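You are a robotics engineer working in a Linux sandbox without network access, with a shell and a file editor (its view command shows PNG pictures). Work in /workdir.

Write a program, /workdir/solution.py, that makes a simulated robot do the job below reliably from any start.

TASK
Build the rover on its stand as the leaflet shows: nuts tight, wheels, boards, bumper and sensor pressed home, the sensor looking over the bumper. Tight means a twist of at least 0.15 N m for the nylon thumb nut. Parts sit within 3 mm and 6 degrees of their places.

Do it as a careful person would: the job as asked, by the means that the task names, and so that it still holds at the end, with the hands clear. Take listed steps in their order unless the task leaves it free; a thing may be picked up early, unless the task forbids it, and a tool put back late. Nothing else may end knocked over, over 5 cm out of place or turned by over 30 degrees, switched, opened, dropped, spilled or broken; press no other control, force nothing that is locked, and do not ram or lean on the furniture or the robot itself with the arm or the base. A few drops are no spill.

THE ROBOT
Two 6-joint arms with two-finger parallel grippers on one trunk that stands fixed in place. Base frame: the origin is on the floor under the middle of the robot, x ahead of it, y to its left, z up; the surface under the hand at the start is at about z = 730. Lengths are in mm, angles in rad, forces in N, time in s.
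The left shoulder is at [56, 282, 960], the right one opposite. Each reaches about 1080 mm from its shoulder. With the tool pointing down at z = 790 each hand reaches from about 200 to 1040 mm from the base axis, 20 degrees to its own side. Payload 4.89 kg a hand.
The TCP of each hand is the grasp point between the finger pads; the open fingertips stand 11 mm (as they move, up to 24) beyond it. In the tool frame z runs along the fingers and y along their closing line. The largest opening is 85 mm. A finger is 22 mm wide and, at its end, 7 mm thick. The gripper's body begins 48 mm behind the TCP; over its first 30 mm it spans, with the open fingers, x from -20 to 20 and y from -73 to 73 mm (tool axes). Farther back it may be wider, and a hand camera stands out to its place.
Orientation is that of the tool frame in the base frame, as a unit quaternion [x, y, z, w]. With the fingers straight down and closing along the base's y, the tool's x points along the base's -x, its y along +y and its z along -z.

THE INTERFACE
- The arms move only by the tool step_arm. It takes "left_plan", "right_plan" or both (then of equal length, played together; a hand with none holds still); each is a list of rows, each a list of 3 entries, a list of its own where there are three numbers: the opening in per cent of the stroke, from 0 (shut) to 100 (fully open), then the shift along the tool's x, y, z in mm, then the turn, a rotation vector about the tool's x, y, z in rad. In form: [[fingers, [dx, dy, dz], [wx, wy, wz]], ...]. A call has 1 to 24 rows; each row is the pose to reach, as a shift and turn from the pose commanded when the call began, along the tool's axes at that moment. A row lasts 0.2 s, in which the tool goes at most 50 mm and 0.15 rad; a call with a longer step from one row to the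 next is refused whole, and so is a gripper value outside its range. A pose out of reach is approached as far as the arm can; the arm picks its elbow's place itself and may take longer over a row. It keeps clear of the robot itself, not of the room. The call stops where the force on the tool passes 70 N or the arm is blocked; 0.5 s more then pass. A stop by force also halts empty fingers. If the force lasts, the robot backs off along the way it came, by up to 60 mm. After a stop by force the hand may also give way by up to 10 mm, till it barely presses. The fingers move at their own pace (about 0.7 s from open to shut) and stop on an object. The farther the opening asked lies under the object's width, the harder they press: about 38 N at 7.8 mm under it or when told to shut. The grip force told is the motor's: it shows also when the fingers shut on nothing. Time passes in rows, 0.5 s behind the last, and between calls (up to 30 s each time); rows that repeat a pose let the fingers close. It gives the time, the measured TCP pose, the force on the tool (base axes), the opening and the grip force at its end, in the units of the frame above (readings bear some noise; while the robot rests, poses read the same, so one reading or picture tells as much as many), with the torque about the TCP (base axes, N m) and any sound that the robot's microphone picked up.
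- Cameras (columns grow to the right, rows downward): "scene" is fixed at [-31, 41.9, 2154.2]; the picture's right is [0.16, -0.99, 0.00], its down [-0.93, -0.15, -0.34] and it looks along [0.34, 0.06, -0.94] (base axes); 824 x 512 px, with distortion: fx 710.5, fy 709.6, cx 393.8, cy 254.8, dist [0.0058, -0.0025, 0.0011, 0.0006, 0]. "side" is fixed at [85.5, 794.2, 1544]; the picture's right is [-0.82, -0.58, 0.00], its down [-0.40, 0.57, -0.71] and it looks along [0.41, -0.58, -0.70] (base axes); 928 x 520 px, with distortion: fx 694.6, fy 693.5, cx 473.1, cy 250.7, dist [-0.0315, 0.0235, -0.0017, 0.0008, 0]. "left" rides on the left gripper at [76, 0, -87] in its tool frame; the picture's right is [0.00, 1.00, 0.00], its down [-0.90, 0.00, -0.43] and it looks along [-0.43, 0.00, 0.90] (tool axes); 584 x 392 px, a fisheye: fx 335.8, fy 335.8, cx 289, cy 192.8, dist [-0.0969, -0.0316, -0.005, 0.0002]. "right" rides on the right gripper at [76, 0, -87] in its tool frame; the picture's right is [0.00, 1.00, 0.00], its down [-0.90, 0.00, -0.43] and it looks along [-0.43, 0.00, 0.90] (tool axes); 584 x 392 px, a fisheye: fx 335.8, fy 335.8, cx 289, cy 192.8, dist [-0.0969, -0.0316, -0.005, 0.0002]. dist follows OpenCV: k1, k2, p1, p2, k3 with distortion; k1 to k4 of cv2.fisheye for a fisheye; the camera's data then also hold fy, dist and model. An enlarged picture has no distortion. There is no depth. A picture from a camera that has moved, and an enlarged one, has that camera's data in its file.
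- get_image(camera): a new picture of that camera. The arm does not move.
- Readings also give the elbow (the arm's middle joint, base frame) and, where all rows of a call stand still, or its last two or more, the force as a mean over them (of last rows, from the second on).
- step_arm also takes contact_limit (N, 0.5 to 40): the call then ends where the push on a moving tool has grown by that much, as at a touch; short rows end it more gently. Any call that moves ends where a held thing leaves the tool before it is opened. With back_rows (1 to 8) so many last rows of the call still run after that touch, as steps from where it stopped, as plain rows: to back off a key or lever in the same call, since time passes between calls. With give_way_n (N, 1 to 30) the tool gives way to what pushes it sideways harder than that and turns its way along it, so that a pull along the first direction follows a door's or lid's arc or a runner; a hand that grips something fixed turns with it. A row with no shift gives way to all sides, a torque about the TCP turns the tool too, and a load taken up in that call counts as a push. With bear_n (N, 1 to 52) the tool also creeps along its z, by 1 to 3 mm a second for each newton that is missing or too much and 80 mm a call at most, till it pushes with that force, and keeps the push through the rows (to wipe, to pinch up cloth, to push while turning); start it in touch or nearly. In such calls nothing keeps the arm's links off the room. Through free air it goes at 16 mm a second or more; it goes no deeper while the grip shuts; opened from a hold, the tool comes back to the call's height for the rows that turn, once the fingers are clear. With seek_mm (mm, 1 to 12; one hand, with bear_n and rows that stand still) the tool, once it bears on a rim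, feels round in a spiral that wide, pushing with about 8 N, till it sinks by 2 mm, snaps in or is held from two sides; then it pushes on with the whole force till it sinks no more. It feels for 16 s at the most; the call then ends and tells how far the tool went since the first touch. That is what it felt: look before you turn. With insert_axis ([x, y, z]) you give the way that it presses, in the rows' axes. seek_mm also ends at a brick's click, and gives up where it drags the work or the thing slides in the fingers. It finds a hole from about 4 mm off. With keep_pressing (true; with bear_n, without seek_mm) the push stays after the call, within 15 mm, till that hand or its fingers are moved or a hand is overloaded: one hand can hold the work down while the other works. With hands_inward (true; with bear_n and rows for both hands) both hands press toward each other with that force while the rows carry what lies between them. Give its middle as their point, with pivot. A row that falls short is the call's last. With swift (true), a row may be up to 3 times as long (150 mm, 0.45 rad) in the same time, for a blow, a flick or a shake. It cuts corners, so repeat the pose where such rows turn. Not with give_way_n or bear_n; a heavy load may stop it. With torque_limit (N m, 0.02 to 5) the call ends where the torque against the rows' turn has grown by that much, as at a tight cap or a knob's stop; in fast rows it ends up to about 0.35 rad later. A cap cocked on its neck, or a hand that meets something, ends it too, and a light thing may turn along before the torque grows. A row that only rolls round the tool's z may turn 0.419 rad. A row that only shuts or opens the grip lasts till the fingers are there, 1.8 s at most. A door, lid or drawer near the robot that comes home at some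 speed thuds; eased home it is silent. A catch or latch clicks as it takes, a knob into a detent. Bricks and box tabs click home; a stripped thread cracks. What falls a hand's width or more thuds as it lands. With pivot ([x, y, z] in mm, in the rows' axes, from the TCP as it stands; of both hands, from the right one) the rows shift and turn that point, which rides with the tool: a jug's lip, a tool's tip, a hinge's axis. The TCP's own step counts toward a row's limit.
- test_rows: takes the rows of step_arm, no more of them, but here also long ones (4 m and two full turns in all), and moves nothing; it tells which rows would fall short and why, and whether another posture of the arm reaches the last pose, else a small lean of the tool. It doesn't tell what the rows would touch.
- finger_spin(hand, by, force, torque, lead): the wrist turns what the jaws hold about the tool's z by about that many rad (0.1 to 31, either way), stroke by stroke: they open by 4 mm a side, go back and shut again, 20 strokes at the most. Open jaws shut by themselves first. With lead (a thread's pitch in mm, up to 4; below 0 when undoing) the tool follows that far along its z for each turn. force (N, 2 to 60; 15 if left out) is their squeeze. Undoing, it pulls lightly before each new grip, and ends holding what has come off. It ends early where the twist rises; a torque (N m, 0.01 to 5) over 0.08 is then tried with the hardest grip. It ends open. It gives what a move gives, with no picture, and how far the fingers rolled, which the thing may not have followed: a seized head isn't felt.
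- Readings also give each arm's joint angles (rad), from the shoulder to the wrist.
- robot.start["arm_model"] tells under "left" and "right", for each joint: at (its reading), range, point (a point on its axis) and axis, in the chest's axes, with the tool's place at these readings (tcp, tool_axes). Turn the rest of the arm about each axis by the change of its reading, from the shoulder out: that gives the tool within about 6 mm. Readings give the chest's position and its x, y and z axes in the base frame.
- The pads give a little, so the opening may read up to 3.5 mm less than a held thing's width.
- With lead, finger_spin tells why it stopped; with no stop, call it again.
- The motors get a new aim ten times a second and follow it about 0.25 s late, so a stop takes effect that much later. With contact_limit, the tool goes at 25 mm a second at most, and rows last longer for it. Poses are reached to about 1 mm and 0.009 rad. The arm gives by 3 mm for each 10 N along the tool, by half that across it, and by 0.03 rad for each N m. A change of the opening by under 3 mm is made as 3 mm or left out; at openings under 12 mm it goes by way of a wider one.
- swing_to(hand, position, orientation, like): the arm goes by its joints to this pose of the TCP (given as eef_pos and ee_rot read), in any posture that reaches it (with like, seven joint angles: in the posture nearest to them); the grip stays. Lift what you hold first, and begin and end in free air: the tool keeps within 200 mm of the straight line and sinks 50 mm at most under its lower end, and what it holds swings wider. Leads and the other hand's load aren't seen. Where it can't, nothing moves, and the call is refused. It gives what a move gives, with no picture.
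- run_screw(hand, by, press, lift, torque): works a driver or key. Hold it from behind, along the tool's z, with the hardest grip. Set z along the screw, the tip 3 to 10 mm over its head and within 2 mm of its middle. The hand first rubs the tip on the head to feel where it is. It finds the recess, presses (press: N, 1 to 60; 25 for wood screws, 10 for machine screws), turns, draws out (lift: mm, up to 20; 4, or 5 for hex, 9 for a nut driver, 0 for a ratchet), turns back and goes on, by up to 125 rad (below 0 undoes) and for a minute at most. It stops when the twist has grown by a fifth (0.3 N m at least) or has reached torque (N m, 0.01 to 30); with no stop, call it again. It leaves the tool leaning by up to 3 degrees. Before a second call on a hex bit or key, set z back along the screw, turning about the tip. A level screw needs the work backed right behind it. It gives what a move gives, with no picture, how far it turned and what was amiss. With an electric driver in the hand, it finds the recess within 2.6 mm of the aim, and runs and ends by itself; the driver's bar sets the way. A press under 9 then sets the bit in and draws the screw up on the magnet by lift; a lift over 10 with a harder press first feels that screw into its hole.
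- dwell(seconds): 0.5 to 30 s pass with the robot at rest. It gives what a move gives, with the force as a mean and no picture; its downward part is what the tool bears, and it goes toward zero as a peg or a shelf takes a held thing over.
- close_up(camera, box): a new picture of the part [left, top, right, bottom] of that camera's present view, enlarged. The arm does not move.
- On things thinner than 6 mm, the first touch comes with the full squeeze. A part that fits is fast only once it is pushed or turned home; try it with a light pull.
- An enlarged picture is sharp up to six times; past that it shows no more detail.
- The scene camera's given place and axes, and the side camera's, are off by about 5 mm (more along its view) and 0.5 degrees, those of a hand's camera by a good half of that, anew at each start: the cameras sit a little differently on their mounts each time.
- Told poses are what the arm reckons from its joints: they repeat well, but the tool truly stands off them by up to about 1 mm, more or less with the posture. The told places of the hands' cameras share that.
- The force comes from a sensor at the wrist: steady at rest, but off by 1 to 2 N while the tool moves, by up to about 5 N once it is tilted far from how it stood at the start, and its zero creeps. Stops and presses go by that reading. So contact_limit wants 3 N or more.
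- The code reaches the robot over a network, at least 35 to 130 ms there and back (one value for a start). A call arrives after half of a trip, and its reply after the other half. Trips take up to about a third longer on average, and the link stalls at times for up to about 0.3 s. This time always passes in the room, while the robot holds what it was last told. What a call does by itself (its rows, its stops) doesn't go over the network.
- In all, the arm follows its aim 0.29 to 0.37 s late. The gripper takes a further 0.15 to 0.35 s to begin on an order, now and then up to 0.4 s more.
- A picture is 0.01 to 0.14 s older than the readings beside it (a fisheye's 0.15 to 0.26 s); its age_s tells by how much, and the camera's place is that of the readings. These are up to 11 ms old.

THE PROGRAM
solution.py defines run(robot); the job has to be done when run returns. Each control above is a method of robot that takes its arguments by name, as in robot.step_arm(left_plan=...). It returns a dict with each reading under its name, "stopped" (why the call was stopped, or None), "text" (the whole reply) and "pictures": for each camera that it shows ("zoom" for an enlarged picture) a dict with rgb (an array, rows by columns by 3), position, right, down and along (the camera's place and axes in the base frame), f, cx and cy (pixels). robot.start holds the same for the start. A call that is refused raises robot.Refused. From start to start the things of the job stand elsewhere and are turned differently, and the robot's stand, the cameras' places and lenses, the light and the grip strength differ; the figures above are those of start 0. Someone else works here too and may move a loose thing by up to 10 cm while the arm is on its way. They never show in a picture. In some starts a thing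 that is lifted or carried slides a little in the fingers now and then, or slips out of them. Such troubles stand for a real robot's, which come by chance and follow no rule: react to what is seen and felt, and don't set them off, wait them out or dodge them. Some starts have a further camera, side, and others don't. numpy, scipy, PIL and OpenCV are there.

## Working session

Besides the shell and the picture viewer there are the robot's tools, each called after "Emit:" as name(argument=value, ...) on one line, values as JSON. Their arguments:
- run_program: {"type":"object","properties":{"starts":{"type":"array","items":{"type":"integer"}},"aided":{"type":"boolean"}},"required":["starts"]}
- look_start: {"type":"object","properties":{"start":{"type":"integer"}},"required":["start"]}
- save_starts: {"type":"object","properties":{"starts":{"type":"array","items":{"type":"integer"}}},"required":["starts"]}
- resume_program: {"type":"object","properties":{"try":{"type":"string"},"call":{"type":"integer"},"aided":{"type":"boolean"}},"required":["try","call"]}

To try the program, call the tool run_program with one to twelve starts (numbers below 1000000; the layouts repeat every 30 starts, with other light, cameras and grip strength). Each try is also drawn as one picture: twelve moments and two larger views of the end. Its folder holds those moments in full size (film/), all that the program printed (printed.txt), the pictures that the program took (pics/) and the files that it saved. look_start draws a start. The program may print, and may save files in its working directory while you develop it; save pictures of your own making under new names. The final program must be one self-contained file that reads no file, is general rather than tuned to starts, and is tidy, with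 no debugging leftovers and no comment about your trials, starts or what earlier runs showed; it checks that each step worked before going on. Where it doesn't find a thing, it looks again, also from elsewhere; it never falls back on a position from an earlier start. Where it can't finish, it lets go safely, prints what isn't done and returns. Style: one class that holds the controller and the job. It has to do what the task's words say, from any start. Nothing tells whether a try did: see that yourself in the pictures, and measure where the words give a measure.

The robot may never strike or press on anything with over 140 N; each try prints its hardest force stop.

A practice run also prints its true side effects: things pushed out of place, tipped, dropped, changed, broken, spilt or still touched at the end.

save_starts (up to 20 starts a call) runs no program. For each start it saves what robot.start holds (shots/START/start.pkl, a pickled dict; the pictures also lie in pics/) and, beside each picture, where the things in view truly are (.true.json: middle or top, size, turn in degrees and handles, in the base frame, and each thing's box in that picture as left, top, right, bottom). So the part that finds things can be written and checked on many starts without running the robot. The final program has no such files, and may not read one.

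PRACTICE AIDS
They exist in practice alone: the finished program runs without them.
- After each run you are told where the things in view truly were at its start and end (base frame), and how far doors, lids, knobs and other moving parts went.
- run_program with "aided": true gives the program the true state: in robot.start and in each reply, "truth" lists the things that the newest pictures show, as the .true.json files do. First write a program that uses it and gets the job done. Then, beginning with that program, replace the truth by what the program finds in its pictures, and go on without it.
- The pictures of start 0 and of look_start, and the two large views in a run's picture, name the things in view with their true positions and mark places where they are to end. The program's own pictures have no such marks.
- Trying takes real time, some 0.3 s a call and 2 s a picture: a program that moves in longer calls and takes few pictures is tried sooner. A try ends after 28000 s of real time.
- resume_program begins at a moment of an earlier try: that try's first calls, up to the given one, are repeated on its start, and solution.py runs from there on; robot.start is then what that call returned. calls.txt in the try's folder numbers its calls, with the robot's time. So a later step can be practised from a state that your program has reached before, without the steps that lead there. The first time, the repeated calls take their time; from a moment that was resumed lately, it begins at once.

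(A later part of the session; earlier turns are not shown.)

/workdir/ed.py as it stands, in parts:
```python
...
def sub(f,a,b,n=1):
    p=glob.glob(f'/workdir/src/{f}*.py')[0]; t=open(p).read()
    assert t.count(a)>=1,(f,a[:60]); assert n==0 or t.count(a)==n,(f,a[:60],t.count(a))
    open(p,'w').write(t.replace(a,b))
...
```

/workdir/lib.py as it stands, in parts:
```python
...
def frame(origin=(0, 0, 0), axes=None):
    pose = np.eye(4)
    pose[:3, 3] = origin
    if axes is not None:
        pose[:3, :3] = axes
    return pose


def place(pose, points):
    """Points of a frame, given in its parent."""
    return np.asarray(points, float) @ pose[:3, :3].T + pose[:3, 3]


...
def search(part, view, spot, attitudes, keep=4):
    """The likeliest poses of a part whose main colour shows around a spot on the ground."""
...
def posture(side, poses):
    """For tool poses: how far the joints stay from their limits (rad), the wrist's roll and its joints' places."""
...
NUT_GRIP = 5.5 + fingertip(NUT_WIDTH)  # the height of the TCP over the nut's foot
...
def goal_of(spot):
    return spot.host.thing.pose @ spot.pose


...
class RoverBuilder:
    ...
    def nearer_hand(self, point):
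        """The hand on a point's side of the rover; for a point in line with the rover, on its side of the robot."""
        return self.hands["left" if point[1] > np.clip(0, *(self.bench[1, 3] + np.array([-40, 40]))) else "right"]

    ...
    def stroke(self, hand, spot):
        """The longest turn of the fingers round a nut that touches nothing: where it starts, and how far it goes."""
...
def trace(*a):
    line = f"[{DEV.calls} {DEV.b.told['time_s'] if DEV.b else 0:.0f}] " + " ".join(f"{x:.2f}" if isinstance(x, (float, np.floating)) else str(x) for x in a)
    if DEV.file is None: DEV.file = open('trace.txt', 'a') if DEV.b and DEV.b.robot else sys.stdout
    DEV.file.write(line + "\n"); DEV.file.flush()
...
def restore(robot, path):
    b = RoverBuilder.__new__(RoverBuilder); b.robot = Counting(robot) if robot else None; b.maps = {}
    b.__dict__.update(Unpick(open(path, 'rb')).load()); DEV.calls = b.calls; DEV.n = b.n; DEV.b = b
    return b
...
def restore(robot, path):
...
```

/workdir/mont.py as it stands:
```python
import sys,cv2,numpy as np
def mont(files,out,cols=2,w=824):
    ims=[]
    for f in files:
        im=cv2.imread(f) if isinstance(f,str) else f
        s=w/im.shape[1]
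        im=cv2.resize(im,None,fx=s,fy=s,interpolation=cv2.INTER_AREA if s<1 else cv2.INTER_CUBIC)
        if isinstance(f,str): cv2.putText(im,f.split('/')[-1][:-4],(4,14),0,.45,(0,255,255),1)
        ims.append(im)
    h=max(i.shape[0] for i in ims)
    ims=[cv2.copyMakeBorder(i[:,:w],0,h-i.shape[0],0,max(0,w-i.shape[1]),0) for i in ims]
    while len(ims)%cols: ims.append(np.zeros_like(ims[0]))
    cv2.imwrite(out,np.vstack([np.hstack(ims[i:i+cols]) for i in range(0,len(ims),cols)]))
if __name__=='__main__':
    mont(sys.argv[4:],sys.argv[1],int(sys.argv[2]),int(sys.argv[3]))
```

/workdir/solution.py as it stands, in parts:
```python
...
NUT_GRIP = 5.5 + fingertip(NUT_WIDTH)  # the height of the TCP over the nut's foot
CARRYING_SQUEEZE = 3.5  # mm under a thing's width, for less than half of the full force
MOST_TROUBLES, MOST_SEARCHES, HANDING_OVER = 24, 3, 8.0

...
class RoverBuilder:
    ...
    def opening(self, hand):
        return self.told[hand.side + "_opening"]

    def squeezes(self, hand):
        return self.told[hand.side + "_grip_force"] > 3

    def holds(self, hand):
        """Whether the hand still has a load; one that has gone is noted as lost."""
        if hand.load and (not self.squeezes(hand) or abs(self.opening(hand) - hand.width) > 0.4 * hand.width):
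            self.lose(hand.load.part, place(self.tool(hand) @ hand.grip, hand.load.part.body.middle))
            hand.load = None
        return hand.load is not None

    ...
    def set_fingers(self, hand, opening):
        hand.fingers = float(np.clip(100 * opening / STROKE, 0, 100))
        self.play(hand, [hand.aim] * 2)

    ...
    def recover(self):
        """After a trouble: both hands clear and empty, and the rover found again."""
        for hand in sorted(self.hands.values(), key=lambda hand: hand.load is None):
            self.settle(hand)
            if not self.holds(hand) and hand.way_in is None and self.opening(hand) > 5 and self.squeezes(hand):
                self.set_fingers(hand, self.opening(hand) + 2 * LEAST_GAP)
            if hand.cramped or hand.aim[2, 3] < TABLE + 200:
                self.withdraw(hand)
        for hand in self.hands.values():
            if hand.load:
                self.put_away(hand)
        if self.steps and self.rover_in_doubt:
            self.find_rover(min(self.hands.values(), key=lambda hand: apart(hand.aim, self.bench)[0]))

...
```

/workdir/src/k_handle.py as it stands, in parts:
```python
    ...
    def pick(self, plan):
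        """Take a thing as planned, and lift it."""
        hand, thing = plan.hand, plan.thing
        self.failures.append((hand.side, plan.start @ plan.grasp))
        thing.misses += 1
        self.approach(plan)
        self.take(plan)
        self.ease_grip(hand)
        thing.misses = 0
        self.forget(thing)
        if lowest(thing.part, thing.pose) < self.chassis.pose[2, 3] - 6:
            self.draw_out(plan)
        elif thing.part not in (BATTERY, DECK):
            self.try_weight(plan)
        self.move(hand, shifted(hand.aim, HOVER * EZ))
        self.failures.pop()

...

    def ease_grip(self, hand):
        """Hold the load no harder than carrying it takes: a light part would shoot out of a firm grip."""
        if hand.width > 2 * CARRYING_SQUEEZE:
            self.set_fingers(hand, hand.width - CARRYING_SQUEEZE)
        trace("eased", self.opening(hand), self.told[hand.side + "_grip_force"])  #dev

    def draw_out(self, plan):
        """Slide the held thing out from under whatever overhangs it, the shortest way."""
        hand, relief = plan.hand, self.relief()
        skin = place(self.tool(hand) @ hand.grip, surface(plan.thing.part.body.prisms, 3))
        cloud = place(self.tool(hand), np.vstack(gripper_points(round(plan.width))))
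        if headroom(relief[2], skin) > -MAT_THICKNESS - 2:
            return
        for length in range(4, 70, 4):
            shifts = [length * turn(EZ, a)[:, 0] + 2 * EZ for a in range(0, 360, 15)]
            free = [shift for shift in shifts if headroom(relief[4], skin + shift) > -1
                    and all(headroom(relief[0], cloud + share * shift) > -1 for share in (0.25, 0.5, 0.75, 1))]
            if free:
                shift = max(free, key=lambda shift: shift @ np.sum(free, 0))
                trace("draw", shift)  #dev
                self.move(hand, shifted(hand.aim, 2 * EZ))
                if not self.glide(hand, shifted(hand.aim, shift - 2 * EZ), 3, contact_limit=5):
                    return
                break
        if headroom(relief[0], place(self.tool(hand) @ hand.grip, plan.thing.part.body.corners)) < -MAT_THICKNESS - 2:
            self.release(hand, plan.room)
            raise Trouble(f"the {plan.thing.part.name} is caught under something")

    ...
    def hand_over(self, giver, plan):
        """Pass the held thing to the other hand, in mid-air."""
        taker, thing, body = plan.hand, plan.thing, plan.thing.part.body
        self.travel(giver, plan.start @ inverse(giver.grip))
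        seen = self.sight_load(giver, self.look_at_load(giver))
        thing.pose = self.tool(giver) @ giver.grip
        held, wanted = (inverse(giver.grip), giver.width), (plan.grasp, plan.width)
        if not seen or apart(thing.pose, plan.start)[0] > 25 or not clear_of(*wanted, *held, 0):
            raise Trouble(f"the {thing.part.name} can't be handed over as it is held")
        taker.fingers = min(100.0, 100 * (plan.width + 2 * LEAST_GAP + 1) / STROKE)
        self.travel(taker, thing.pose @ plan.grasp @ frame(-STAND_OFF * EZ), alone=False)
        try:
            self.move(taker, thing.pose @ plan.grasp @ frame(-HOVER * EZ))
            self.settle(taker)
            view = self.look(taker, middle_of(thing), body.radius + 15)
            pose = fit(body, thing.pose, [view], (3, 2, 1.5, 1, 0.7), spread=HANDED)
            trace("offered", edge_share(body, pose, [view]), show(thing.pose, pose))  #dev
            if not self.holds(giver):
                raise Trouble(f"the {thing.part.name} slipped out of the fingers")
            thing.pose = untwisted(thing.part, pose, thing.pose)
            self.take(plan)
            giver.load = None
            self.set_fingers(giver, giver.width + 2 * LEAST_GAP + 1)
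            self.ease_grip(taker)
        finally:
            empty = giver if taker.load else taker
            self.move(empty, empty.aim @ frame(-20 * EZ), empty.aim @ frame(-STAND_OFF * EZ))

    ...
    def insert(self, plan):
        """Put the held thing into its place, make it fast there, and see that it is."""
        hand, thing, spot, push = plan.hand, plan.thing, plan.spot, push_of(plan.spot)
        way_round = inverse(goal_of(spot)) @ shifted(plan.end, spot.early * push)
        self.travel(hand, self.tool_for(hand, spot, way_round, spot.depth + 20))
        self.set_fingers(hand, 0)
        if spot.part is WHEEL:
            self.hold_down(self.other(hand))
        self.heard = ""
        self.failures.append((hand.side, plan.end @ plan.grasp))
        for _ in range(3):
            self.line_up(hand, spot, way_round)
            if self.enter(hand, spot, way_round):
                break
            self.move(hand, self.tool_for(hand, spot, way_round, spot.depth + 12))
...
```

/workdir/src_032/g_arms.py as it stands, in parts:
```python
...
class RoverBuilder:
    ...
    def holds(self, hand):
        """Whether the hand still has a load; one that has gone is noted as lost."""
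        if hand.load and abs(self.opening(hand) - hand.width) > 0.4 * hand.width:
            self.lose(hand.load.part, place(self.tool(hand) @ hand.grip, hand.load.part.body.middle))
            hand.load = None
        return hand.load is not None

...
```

View /workdir/v/a.png

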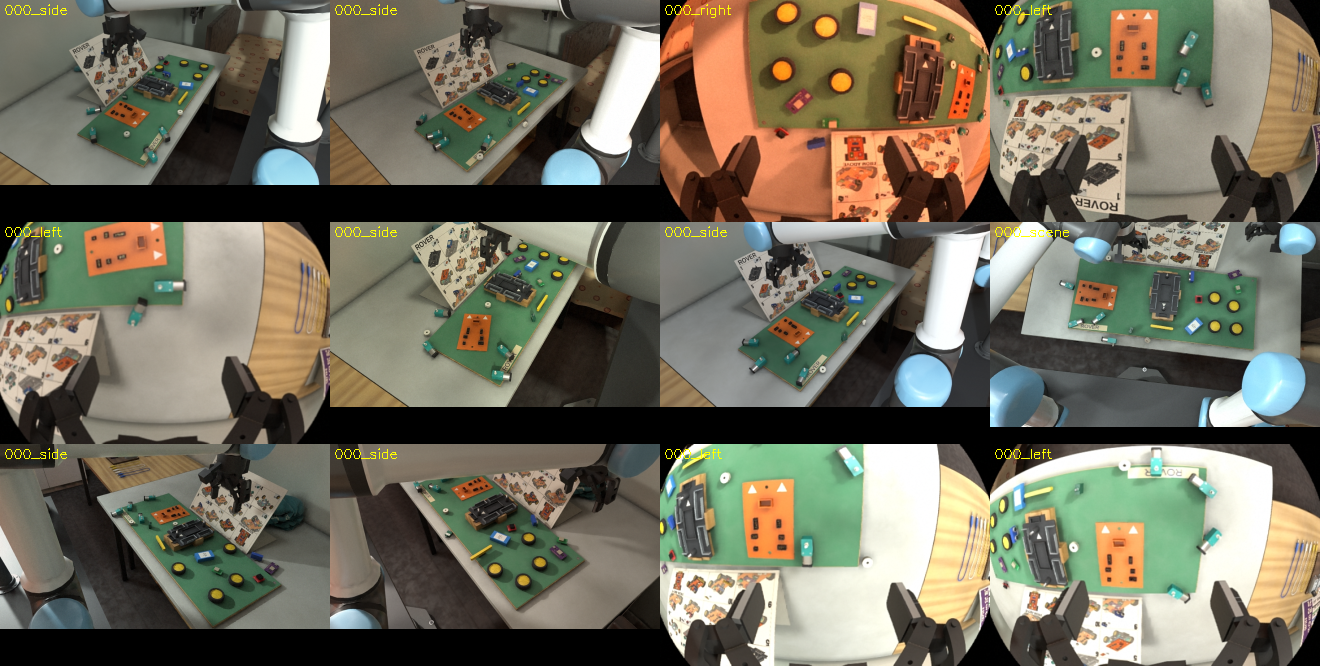

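```bash
cd /workdir && cat > last.py <<'E'
import sys,glob,re,cv2
from mont import mont
ims=[]
for d in sorted(glob.glob(f'runs/{sys.argv[1]}_start*')):
    if 'The rover is built' not in open(d+'/printed.txt').read(): continue
    fs=sorted(glob.glob(d+'/pics/*_zoom.png'),key=lambda f:int(re.search(r'(\d+)_zoom',f)[1]))
    im=cv2.imread(fs[-1]); cv2.putText(im,d.split('_')[1],(4,28),0,1,(0,255,255),2); ims.append(im)
mont(ims,'v/a.png',4,380)
E
python3 last.py 042; cat > t57.py <<'E'
exec(open('lib.py').read())
import glob
for d in sorted(glob.glob('runs/03[127]_start*')):
  fs=sorted(glob.glob(d+'/ck/*'))
  for f in fs[len(fs)//2:]:
    b=restore(None,f)
    if b.steps[3][0].thing and all(s.thing for s in b.steps[4]) and not b.steps[5][0].thing: break
  else: continue
  out=[]
  for spot in b.steps[4]:
    hand=b.nearer_hand(goal_of(spot)[:3,3]); axes,by=b.stroke(hand,spot)
    out.append(f"{hand.side[0]} {np.degrees(by):.0f} m{posture(hand.side,frame(place(goal_of(spot),(0,0,NUT_GRIP)),axes)[None]).margin[0]:.2f}")
  print(d[-2:],b.bench[:2,3].round(),*out,end=' | ')
E
python3 t57.py
```

```text
44 [ 538. -115.] r 70 m0.52 r 95 m0.78 | 45 [539. -66.] r 75 m0.61 r 95 m0.72 | 46 [738. -14.] r 70 m0.67 r 95 m0.51 | 47 [589.  35.] l 70 m0.61 l 95 m0.70 | 48 [638.  34.] l 75 m0.63 l 95 m0.71 | 49 [638.  84.] l 75 m0.72 l 95 m0.78 | 50 [739. -16.] r 75 m0.68 r 95 m0.51 | 51 [ 689. -116.] r 70 m0.80 r 95 m0.85 | 52 [639. -15.] r 65 m0.61 r 95 m0.39 | 53 [589.  36.] l 70 m0.61 l 95 m0.70 | 54 [639. -14.] r 70 m0.62 r 95 m0.39 | 56 [589. -14.] r 70 m0.58 r 95 m0.42 | 57 [639. -15.] r 75 m0.61 r 95 m0.39 | 58 [738.  84.] l 65 m0.78 l 95 m0.67 | 60 [588.  86.] l 75 m0.68 l 95 m0.77 | 61 [640. -64.] r 70 m0.69 r 95 m0.77 | 62 [638. -65.] r 70 m0.69 r 95 m0.77 | 63 [639. -14.] r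 70 m0.61 r 95 m0.70 | 64 [689.  33.] l 75 m0.68 l 95 m0.74 | 65 [689.  35.] l 70 m0.68 l 95 m0.74 | 66 [638.  34.] l 70 m0.64 l 95 m0.72 | 67 [588.  84.] l 70 m0.69 l 95 m0.77 | 68 [587. -15.] l 70 m0.60 l 95 m0.69 | 69 [538.  36.] l 70 m0.56 l 95 m0.67 | 73 [ 638. -115.] r 70 m0.76 r 95 m0.83 | 74 [ 539. -114.] r 70 m0.52 r 95 m0.79 | 75 [538. -65.] r 70 m0.61 r 95 m0.72 | 76 [739. -15.] r 70 m0.68 r 95 m0.49 | 77 [589.  35.] l 70 m0.61 l 95 m0.70 | 78 [638.  34.] l 75 m0.65 l 95 m0.72 | 79 [638.  85.] l 65 m0.72 l 95 m0.78 | 
```

View /workdir/v/a.png

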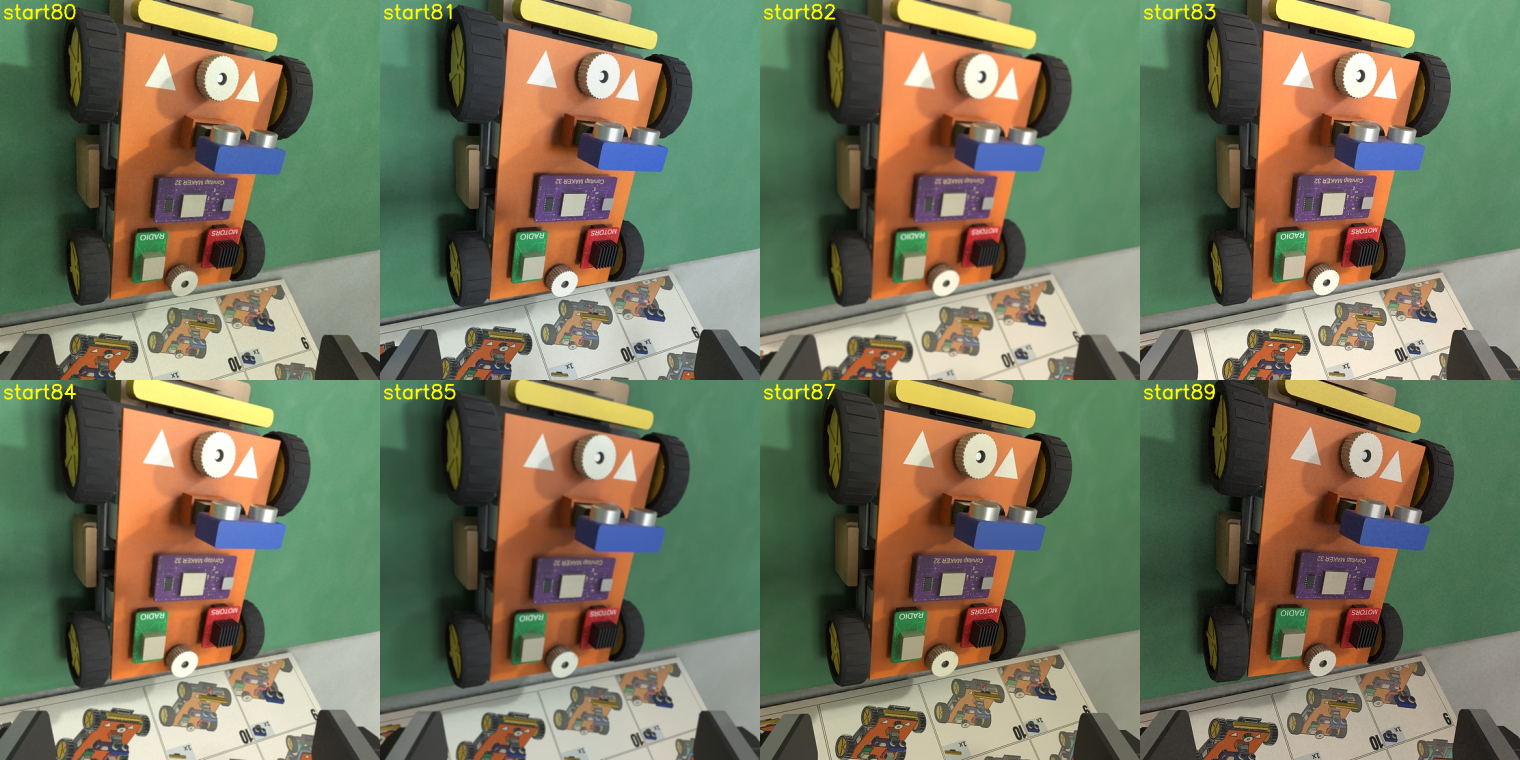

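```bash
cd /workdir && for r in 029 030 031 032 037 042; do echo -n "$r: "; for d in runs/${r}_start*; do echo -n "${d##*start}:$(grep -c -E 'slipped|left the tool' $d/printed.txt)/$(grep -c -E 'slid too' $d/printed.txt) "; done; echo; done; cat runs/0{29,30,31,32,37}_start*/printed.txt | grep -E 'slipped|left the tool' | cut -c1-60 | sort | uniq -c; python3 - <<'E'
import glob,re
import numpy as np
big=0;n=0;runs=set()
for f in glob.glob('/workdir/runs/03[0127]_start*/trace.txt'):
    prev=None
    for l in open(f):
        if ' gripped ' in l: prev=True
        m=re.search(r' load \S+ \d+ \d+ \[(.*)\]',l)
        if m and prev:
            v=np.array(m[1].split(),float); n+=1; prev=None
            if np.linalg.norm(v[:3])>2.5 or np.linalg.norm(v[3:])>4: big+=1; runs.add(f.split('/')[3]); print(f.split('/')[3],v.round(1),end='; ')
print(); print(big,n,len(runs))
E
```

```text
029: 32:2/0 33:1/0 34:0/0 35:0/0 
030: 36:0/0 37:0/0 38:0/0 39:0/0 40:0/0 41:2/0 42:1/0 43:0/0 
031: 44:1/0 45:0/0 46:0/0 47:0/0 48:0/0 49:0/0 50:0/0 51:0/0 52:3/0 53:0/0 54:0/0 55:0/0 
032: 56:0/0 57:0/0 58:0/0 59:0/0 60:0/0 61:2/0 62:2/0 63:0/0 64:0/0 65:2/0 66:0/0 67:3/0 
037: 68:1/0 69:0/0 70:0/0 71:1/0 72:1/0 73:0/0 74:0/1 75:1/0 76:0/0 77:1/0 78:0/0 79:0/0 
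042: 80:2/0 81:1/0 82:0/0 83:3/0 84:0/0 85:0/0 86:1/0 87:1/0 88:1/1 89:3/0 
      3 Trouble: the battery slipped out of the fingers
      1 Trouble: the controller slipped out of the fingers
      2 Trouble: the deck slipped out of the fingers
      3 Trouble: the motor driver slipped out of the fingers
      4 Trouble: the motor slipped out of the fingers
      2 Trouble: the receiver slipped out of the fingers
      2 Trouble: the sensor slipped out of the fingers
      3 Trouble: the servo slipped out of the fingers
      4 Trouble: the wheel slipped out of the fingers
032_start58 [-2.3 -0.3  2.3  0.2 -3.3 -0. ]; 032_start58 [-3.4 -0.  -1.1  0.7  0.5 -0.4]; 032_start58 [ 1.8 -0.   3.1  0.   2.2  0. ]; 037_start75 [-2.5 -0.6 -0.4 -0.  -0.   0.1]; 037_start75 [ 2.7  0.6  0.3 -0.   0.   0.1]; 037_start75 [-0.7  0.6  2.6  0.   2.8 -0. ]; 037_start75 [ 2.6  0.8  0.2 -0.   0.1  0. ]; 037_start75 [ 2.4  0.8  0.2 -0.1  0.1  0. ]; 031_start48 [ 2.3  0.9  0.6  0.   0.2 -0. ]; 032_start61 [-0.5  1.6  2.1  0.1  0.3  0. ]; 032_start61 [-3.4  1.5  2.7  0.2 -3.8  0.2]; 032_start61 [ 1.5  2.  -0.   0.   0.1 -0.4]; 032_start61 [-1.5 -0.2  3.1 -0.1 -1.2  0.2]; 037_start72 [ 0.   0.1  5.3 -0.  -0.3  0.2]; 037_start72 [-2.7  0.3  0.7  0.1 -0.3  0.2]; 037_start72 [-2.6  0.4  0.1  0.   0.  -0. ]; 037_start72 [-0.9 -0.5  5.1 -0.  -2.   0.2]; 037_start72 [-0.4  1.2  2.2 -0.1  1.8  0.3]; 037_start72 [ 1.   1.2  3.6 -0.  -4.3  0.2]; 037_start72 [-5.6 -0.5  1.8  0.  -3.1  0. ]; 037_start72 [ 2.9 -0.2  1.  -0.1  0.6  0.1]; 037_start72 [ 2.8  0.3  1.  -0.1  0.5  0. ]; 030_start41 [-0.1  1.   3.2 -0.1 -0.4  0.1]; 030_start41 [ 2.7 -0.9  1.   0.   0.3 -0. ]; 030_start41 [ 1.4  0.2  2.5  0.  -1.  -0.1]; 030_start42 [ -7.9  -0.1   1.1   0.5 -14.9  -0.3]; 030_start42 [-4.4  0.6 -0.9  0.  -2.5 -0. ]; 032_start60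 [-0.1  0.4  2.8 -0.4 -2.6 -0.1]; 031_start49 [ 2.4  0.6  0.6 -0.   0.2  0. ]; 031_start46 [ 0.7 -0.2  3.4  0.  -0.1 -0.1]; 031_start46 [-0.5  0.3  2.6 -0.1  3.5  0.2]; 031_start51 [ 3.  -0.4  0.6  0.1  0.3 -0. ]; 031_start51 [ 2.9 -0.4  0.5 -0.   0.5  0. ]; 031_start51 [ 1.5  0.   5.  -0.6 -0.2  0.1]; 037_start77 [ 2.5 -0.1  0.4 -0.   0.1  0.2]; 031_start47 [-2.3  1.   0.8 -0.1 -0.6 -0.2]; 031_start47 [ 2.7 -0.3  0.6  0.1  0.4 -0.1]; 032_start65 [ -7.6   0.8   1.   -0.2 -10.6   0.1]; 037_start71 [-2.8  0.2  1.1  0.2 -3.  -0. ]; 037_start74 [ -3.    0.1  -0.3  -0.  -10.4  -0. ]; 030_start38 [ 3.1  0.2  0.6  0.1  0.3 -0. ]; 030_start38 [ 2.7  0.2  0.4 -0.1  0.2  0. ]; 030_start38 [ 0.5 -0.6  2.9 -0.  -0.7 -0. ]; 032_start57 [ 2.7  0.4  0.3 -0.   0.2  0. ]; 032_start57 [ 2.8  0.4  0.6  0.1  0.3 -0. ]; 037_start73 [ 2.5  0.7  0.4 -0.2  0.3  0.1]; 037_start73 [ 1.8 -0.   1.9 -0.1  7.   0.1]; 030_start43 [ 2.5  0.6  0.3  0.   0.2 -0. ]; 030_start39 [-3.  -0.  -0.6 -0.  -0.  -0.1]; 032_start66 [-3.3  0.2 -0.6 -0.  -0.   0.1]; 032_start66 [-3.   0.4 -0.5  0.  -0.  -0.3]; 032_start66 [ 3.3  0.6  0.4 -0.1  0.3  0.1]; 032_start66 [ 3.   0.5  1.  -0.   0.3  0. ]; 030_start37 [-2.8 -0.3  1.1 -0.1  0.1 -0.4]; 031_start44 [ 2.6  0.8  0.1 -0.1 -0.1  0.1]; 
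55 881 24
```

```bash
cd /workdir && python3 - <<'E'
from ed import *
import re
t=open('src/k_handle.py').read()
a=t.index('    def ease_grip'); b=t.index('    def draw_out'); t=t[:a]+t[b:]
t=t.replace('        self.ease_grip(hand)\n','').replace('            self.ease_grip(taker)\n','')
t=t.replace('''spot.depth + 20))
        self.set_fingers(hand, 0)
''','''spot.depth + 20))
''')
open('src/k_handle.py','w').write(t)
sub('g','''CARRYING_SQUEEZE = 3.5  # mm under a thing's width, for less than half of the full force
''','')
sub('g','''    def squeezes(self, hand):
        return self.told[hand.side + "_grip_force"] > 3

''','')
sub('g','''        if hand.load and (not self.squeezes(hand) or abs(self.opening(hand) - hand.width) > 0.4 * hand.width):
''','''        if hand.load and abs(self.opening(hand) - hand.width) > 0.4 * hand.width:
''')
sub('l','''            if not self.holds(hand) and hand.way_in is None and self.opening(hand) > 5 and self.squeezes(hand):
''','''            gripping = self.opening(hand) > 5 and self.told[hand.side + "_grip_force"] > 3
            if not self.holds(hand) and hand.way_in is None and gripping:
''')
E
python3 build.py final && awk 'length>120' solution.py; python3 unused.py; diff <(grep -v '#dev' runs/037_start79/solution.py | sed '/^# dev only/,$d') solution.py; rm -rf src_043; cp -r src src_043
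```

```text
2467 lines
unused def __init__
547,548c547,555
<     red, green, blue = np.moveaxis(view.smooth + 3, 2, 0)
<     return (green > 1.25 * red) & (green > 1.1 * blue)
---
>     """The pixels that are as green as the greenest large area of the picture, whatever the camera's colour cast."""
>     logs = np.log(view.smooth + 3)
>     tints = logs[..., ::2] - logs[..., 1:2]
>     samples = tints[::6, ::6][view.smooth[::6, ::6].mean(2) > 25]
>     alike = cKDTree(samples).query_ball_point(samples[::10], 0.08, return_length=True)
>     common = samples[::10][alike >= min(alike.max(), 0.05 * len(samples))]
>     greenest = common[np.argmin(common @ (2, 1))]
>     mat = np.median(samples[np.linalg.norm(samples - greenest, axis=1) < 0.2], 0)
>     return np.all(tints < mat + (0.21, 0.13), 2)
957c964,965
<     reach = cast(body, place(back, eye), place(back, points))[0]
---
>     reach = np.concatenate([cast(body, place(back, eye), place(back, chunk))[0]
>                             for chunk in np.array_split(points, len(points) // 2000 + 1)])
1494c1502
<         """The point of the rover, or else of the mat or the table, that lies behind a pixel."""
---
>         """The point of a known thing, or else of the mat or the table, that lies behind a pixel."""
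1498c1506
<                    for thing in self.things if thing.fitted]
---
>                    for thing in self.things]
1506c1514,1517
<         """All parts of a kind that one picture shows where nothing is known to be; if `any_way`, on the rover too."""
---
>         """All parts of a kind that one picture shows where nothing is known to be.
> 
>         If `any_way`, they may lie on the rover or the deck too and, once long sought in vain, on any other part.
>         """
1511c1522,1525
<         rover, loose = ([(t.part.body, t.pose) for t in self.things if t.fitted == fitted] for fitted in (True, False))
---
>         bearers, others = [], [(LEAFLET, self.bench)] + view.own
>         for thing in self.things:
>             may_bear = any_way and (thing.fitted or thing.part is DECK or part.name in self.faint)
>             (bearers if may_bear else others).append((thing.part.body, thing.pose))
1513,1514c1527
<         allowed &= ~covered(view, [(LEAFLET, self.bench)] + loose + view.own)
<         allowed &= ~covered(view, rover, part.body.prisms[0][0] if any_way else None)
---
>         allowed &= ~covered(view, others) & ~covered(view, bearers, part.body.prisms[0][0])
1578c1591,1592
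<         return self.hands["left" if point[1] > self.bench[1, 3] else "right"]
---
>         """The hand on a point's side of the rover; for a point in line with the rover, on its side of the robot."""
>         return self.hands["left" if point[1] > np.clip(0, *(self.bench[1, 3] + np.array([-40, 40]))) else "right"]
2171c2185,2186
<         free = strain(hand.side, self.relief(but=spot.thing), tools, np.full(len(tools), NUT_WIDTH))[0] < 0.4
---
>         costs = strain(hand.side, self.relief(but=spot.thing), tools, np.full(len(tools), NUT_WIDTH))[0]
>         free = costs < costs.min() + 0.4
2342c2357,2358
<             if not self.holds(hand) and hand.way_in is None and 5 < self.opening(hand) and hand.fingers == 0:
---
>             gripping = self.opening(hand) > 5 and self.told[hand.side + "_grip_force"] > 3
>             if not self.holds(hand) and hand.way_in is None and gripping:
2452,2453d2467
< 
< 
```

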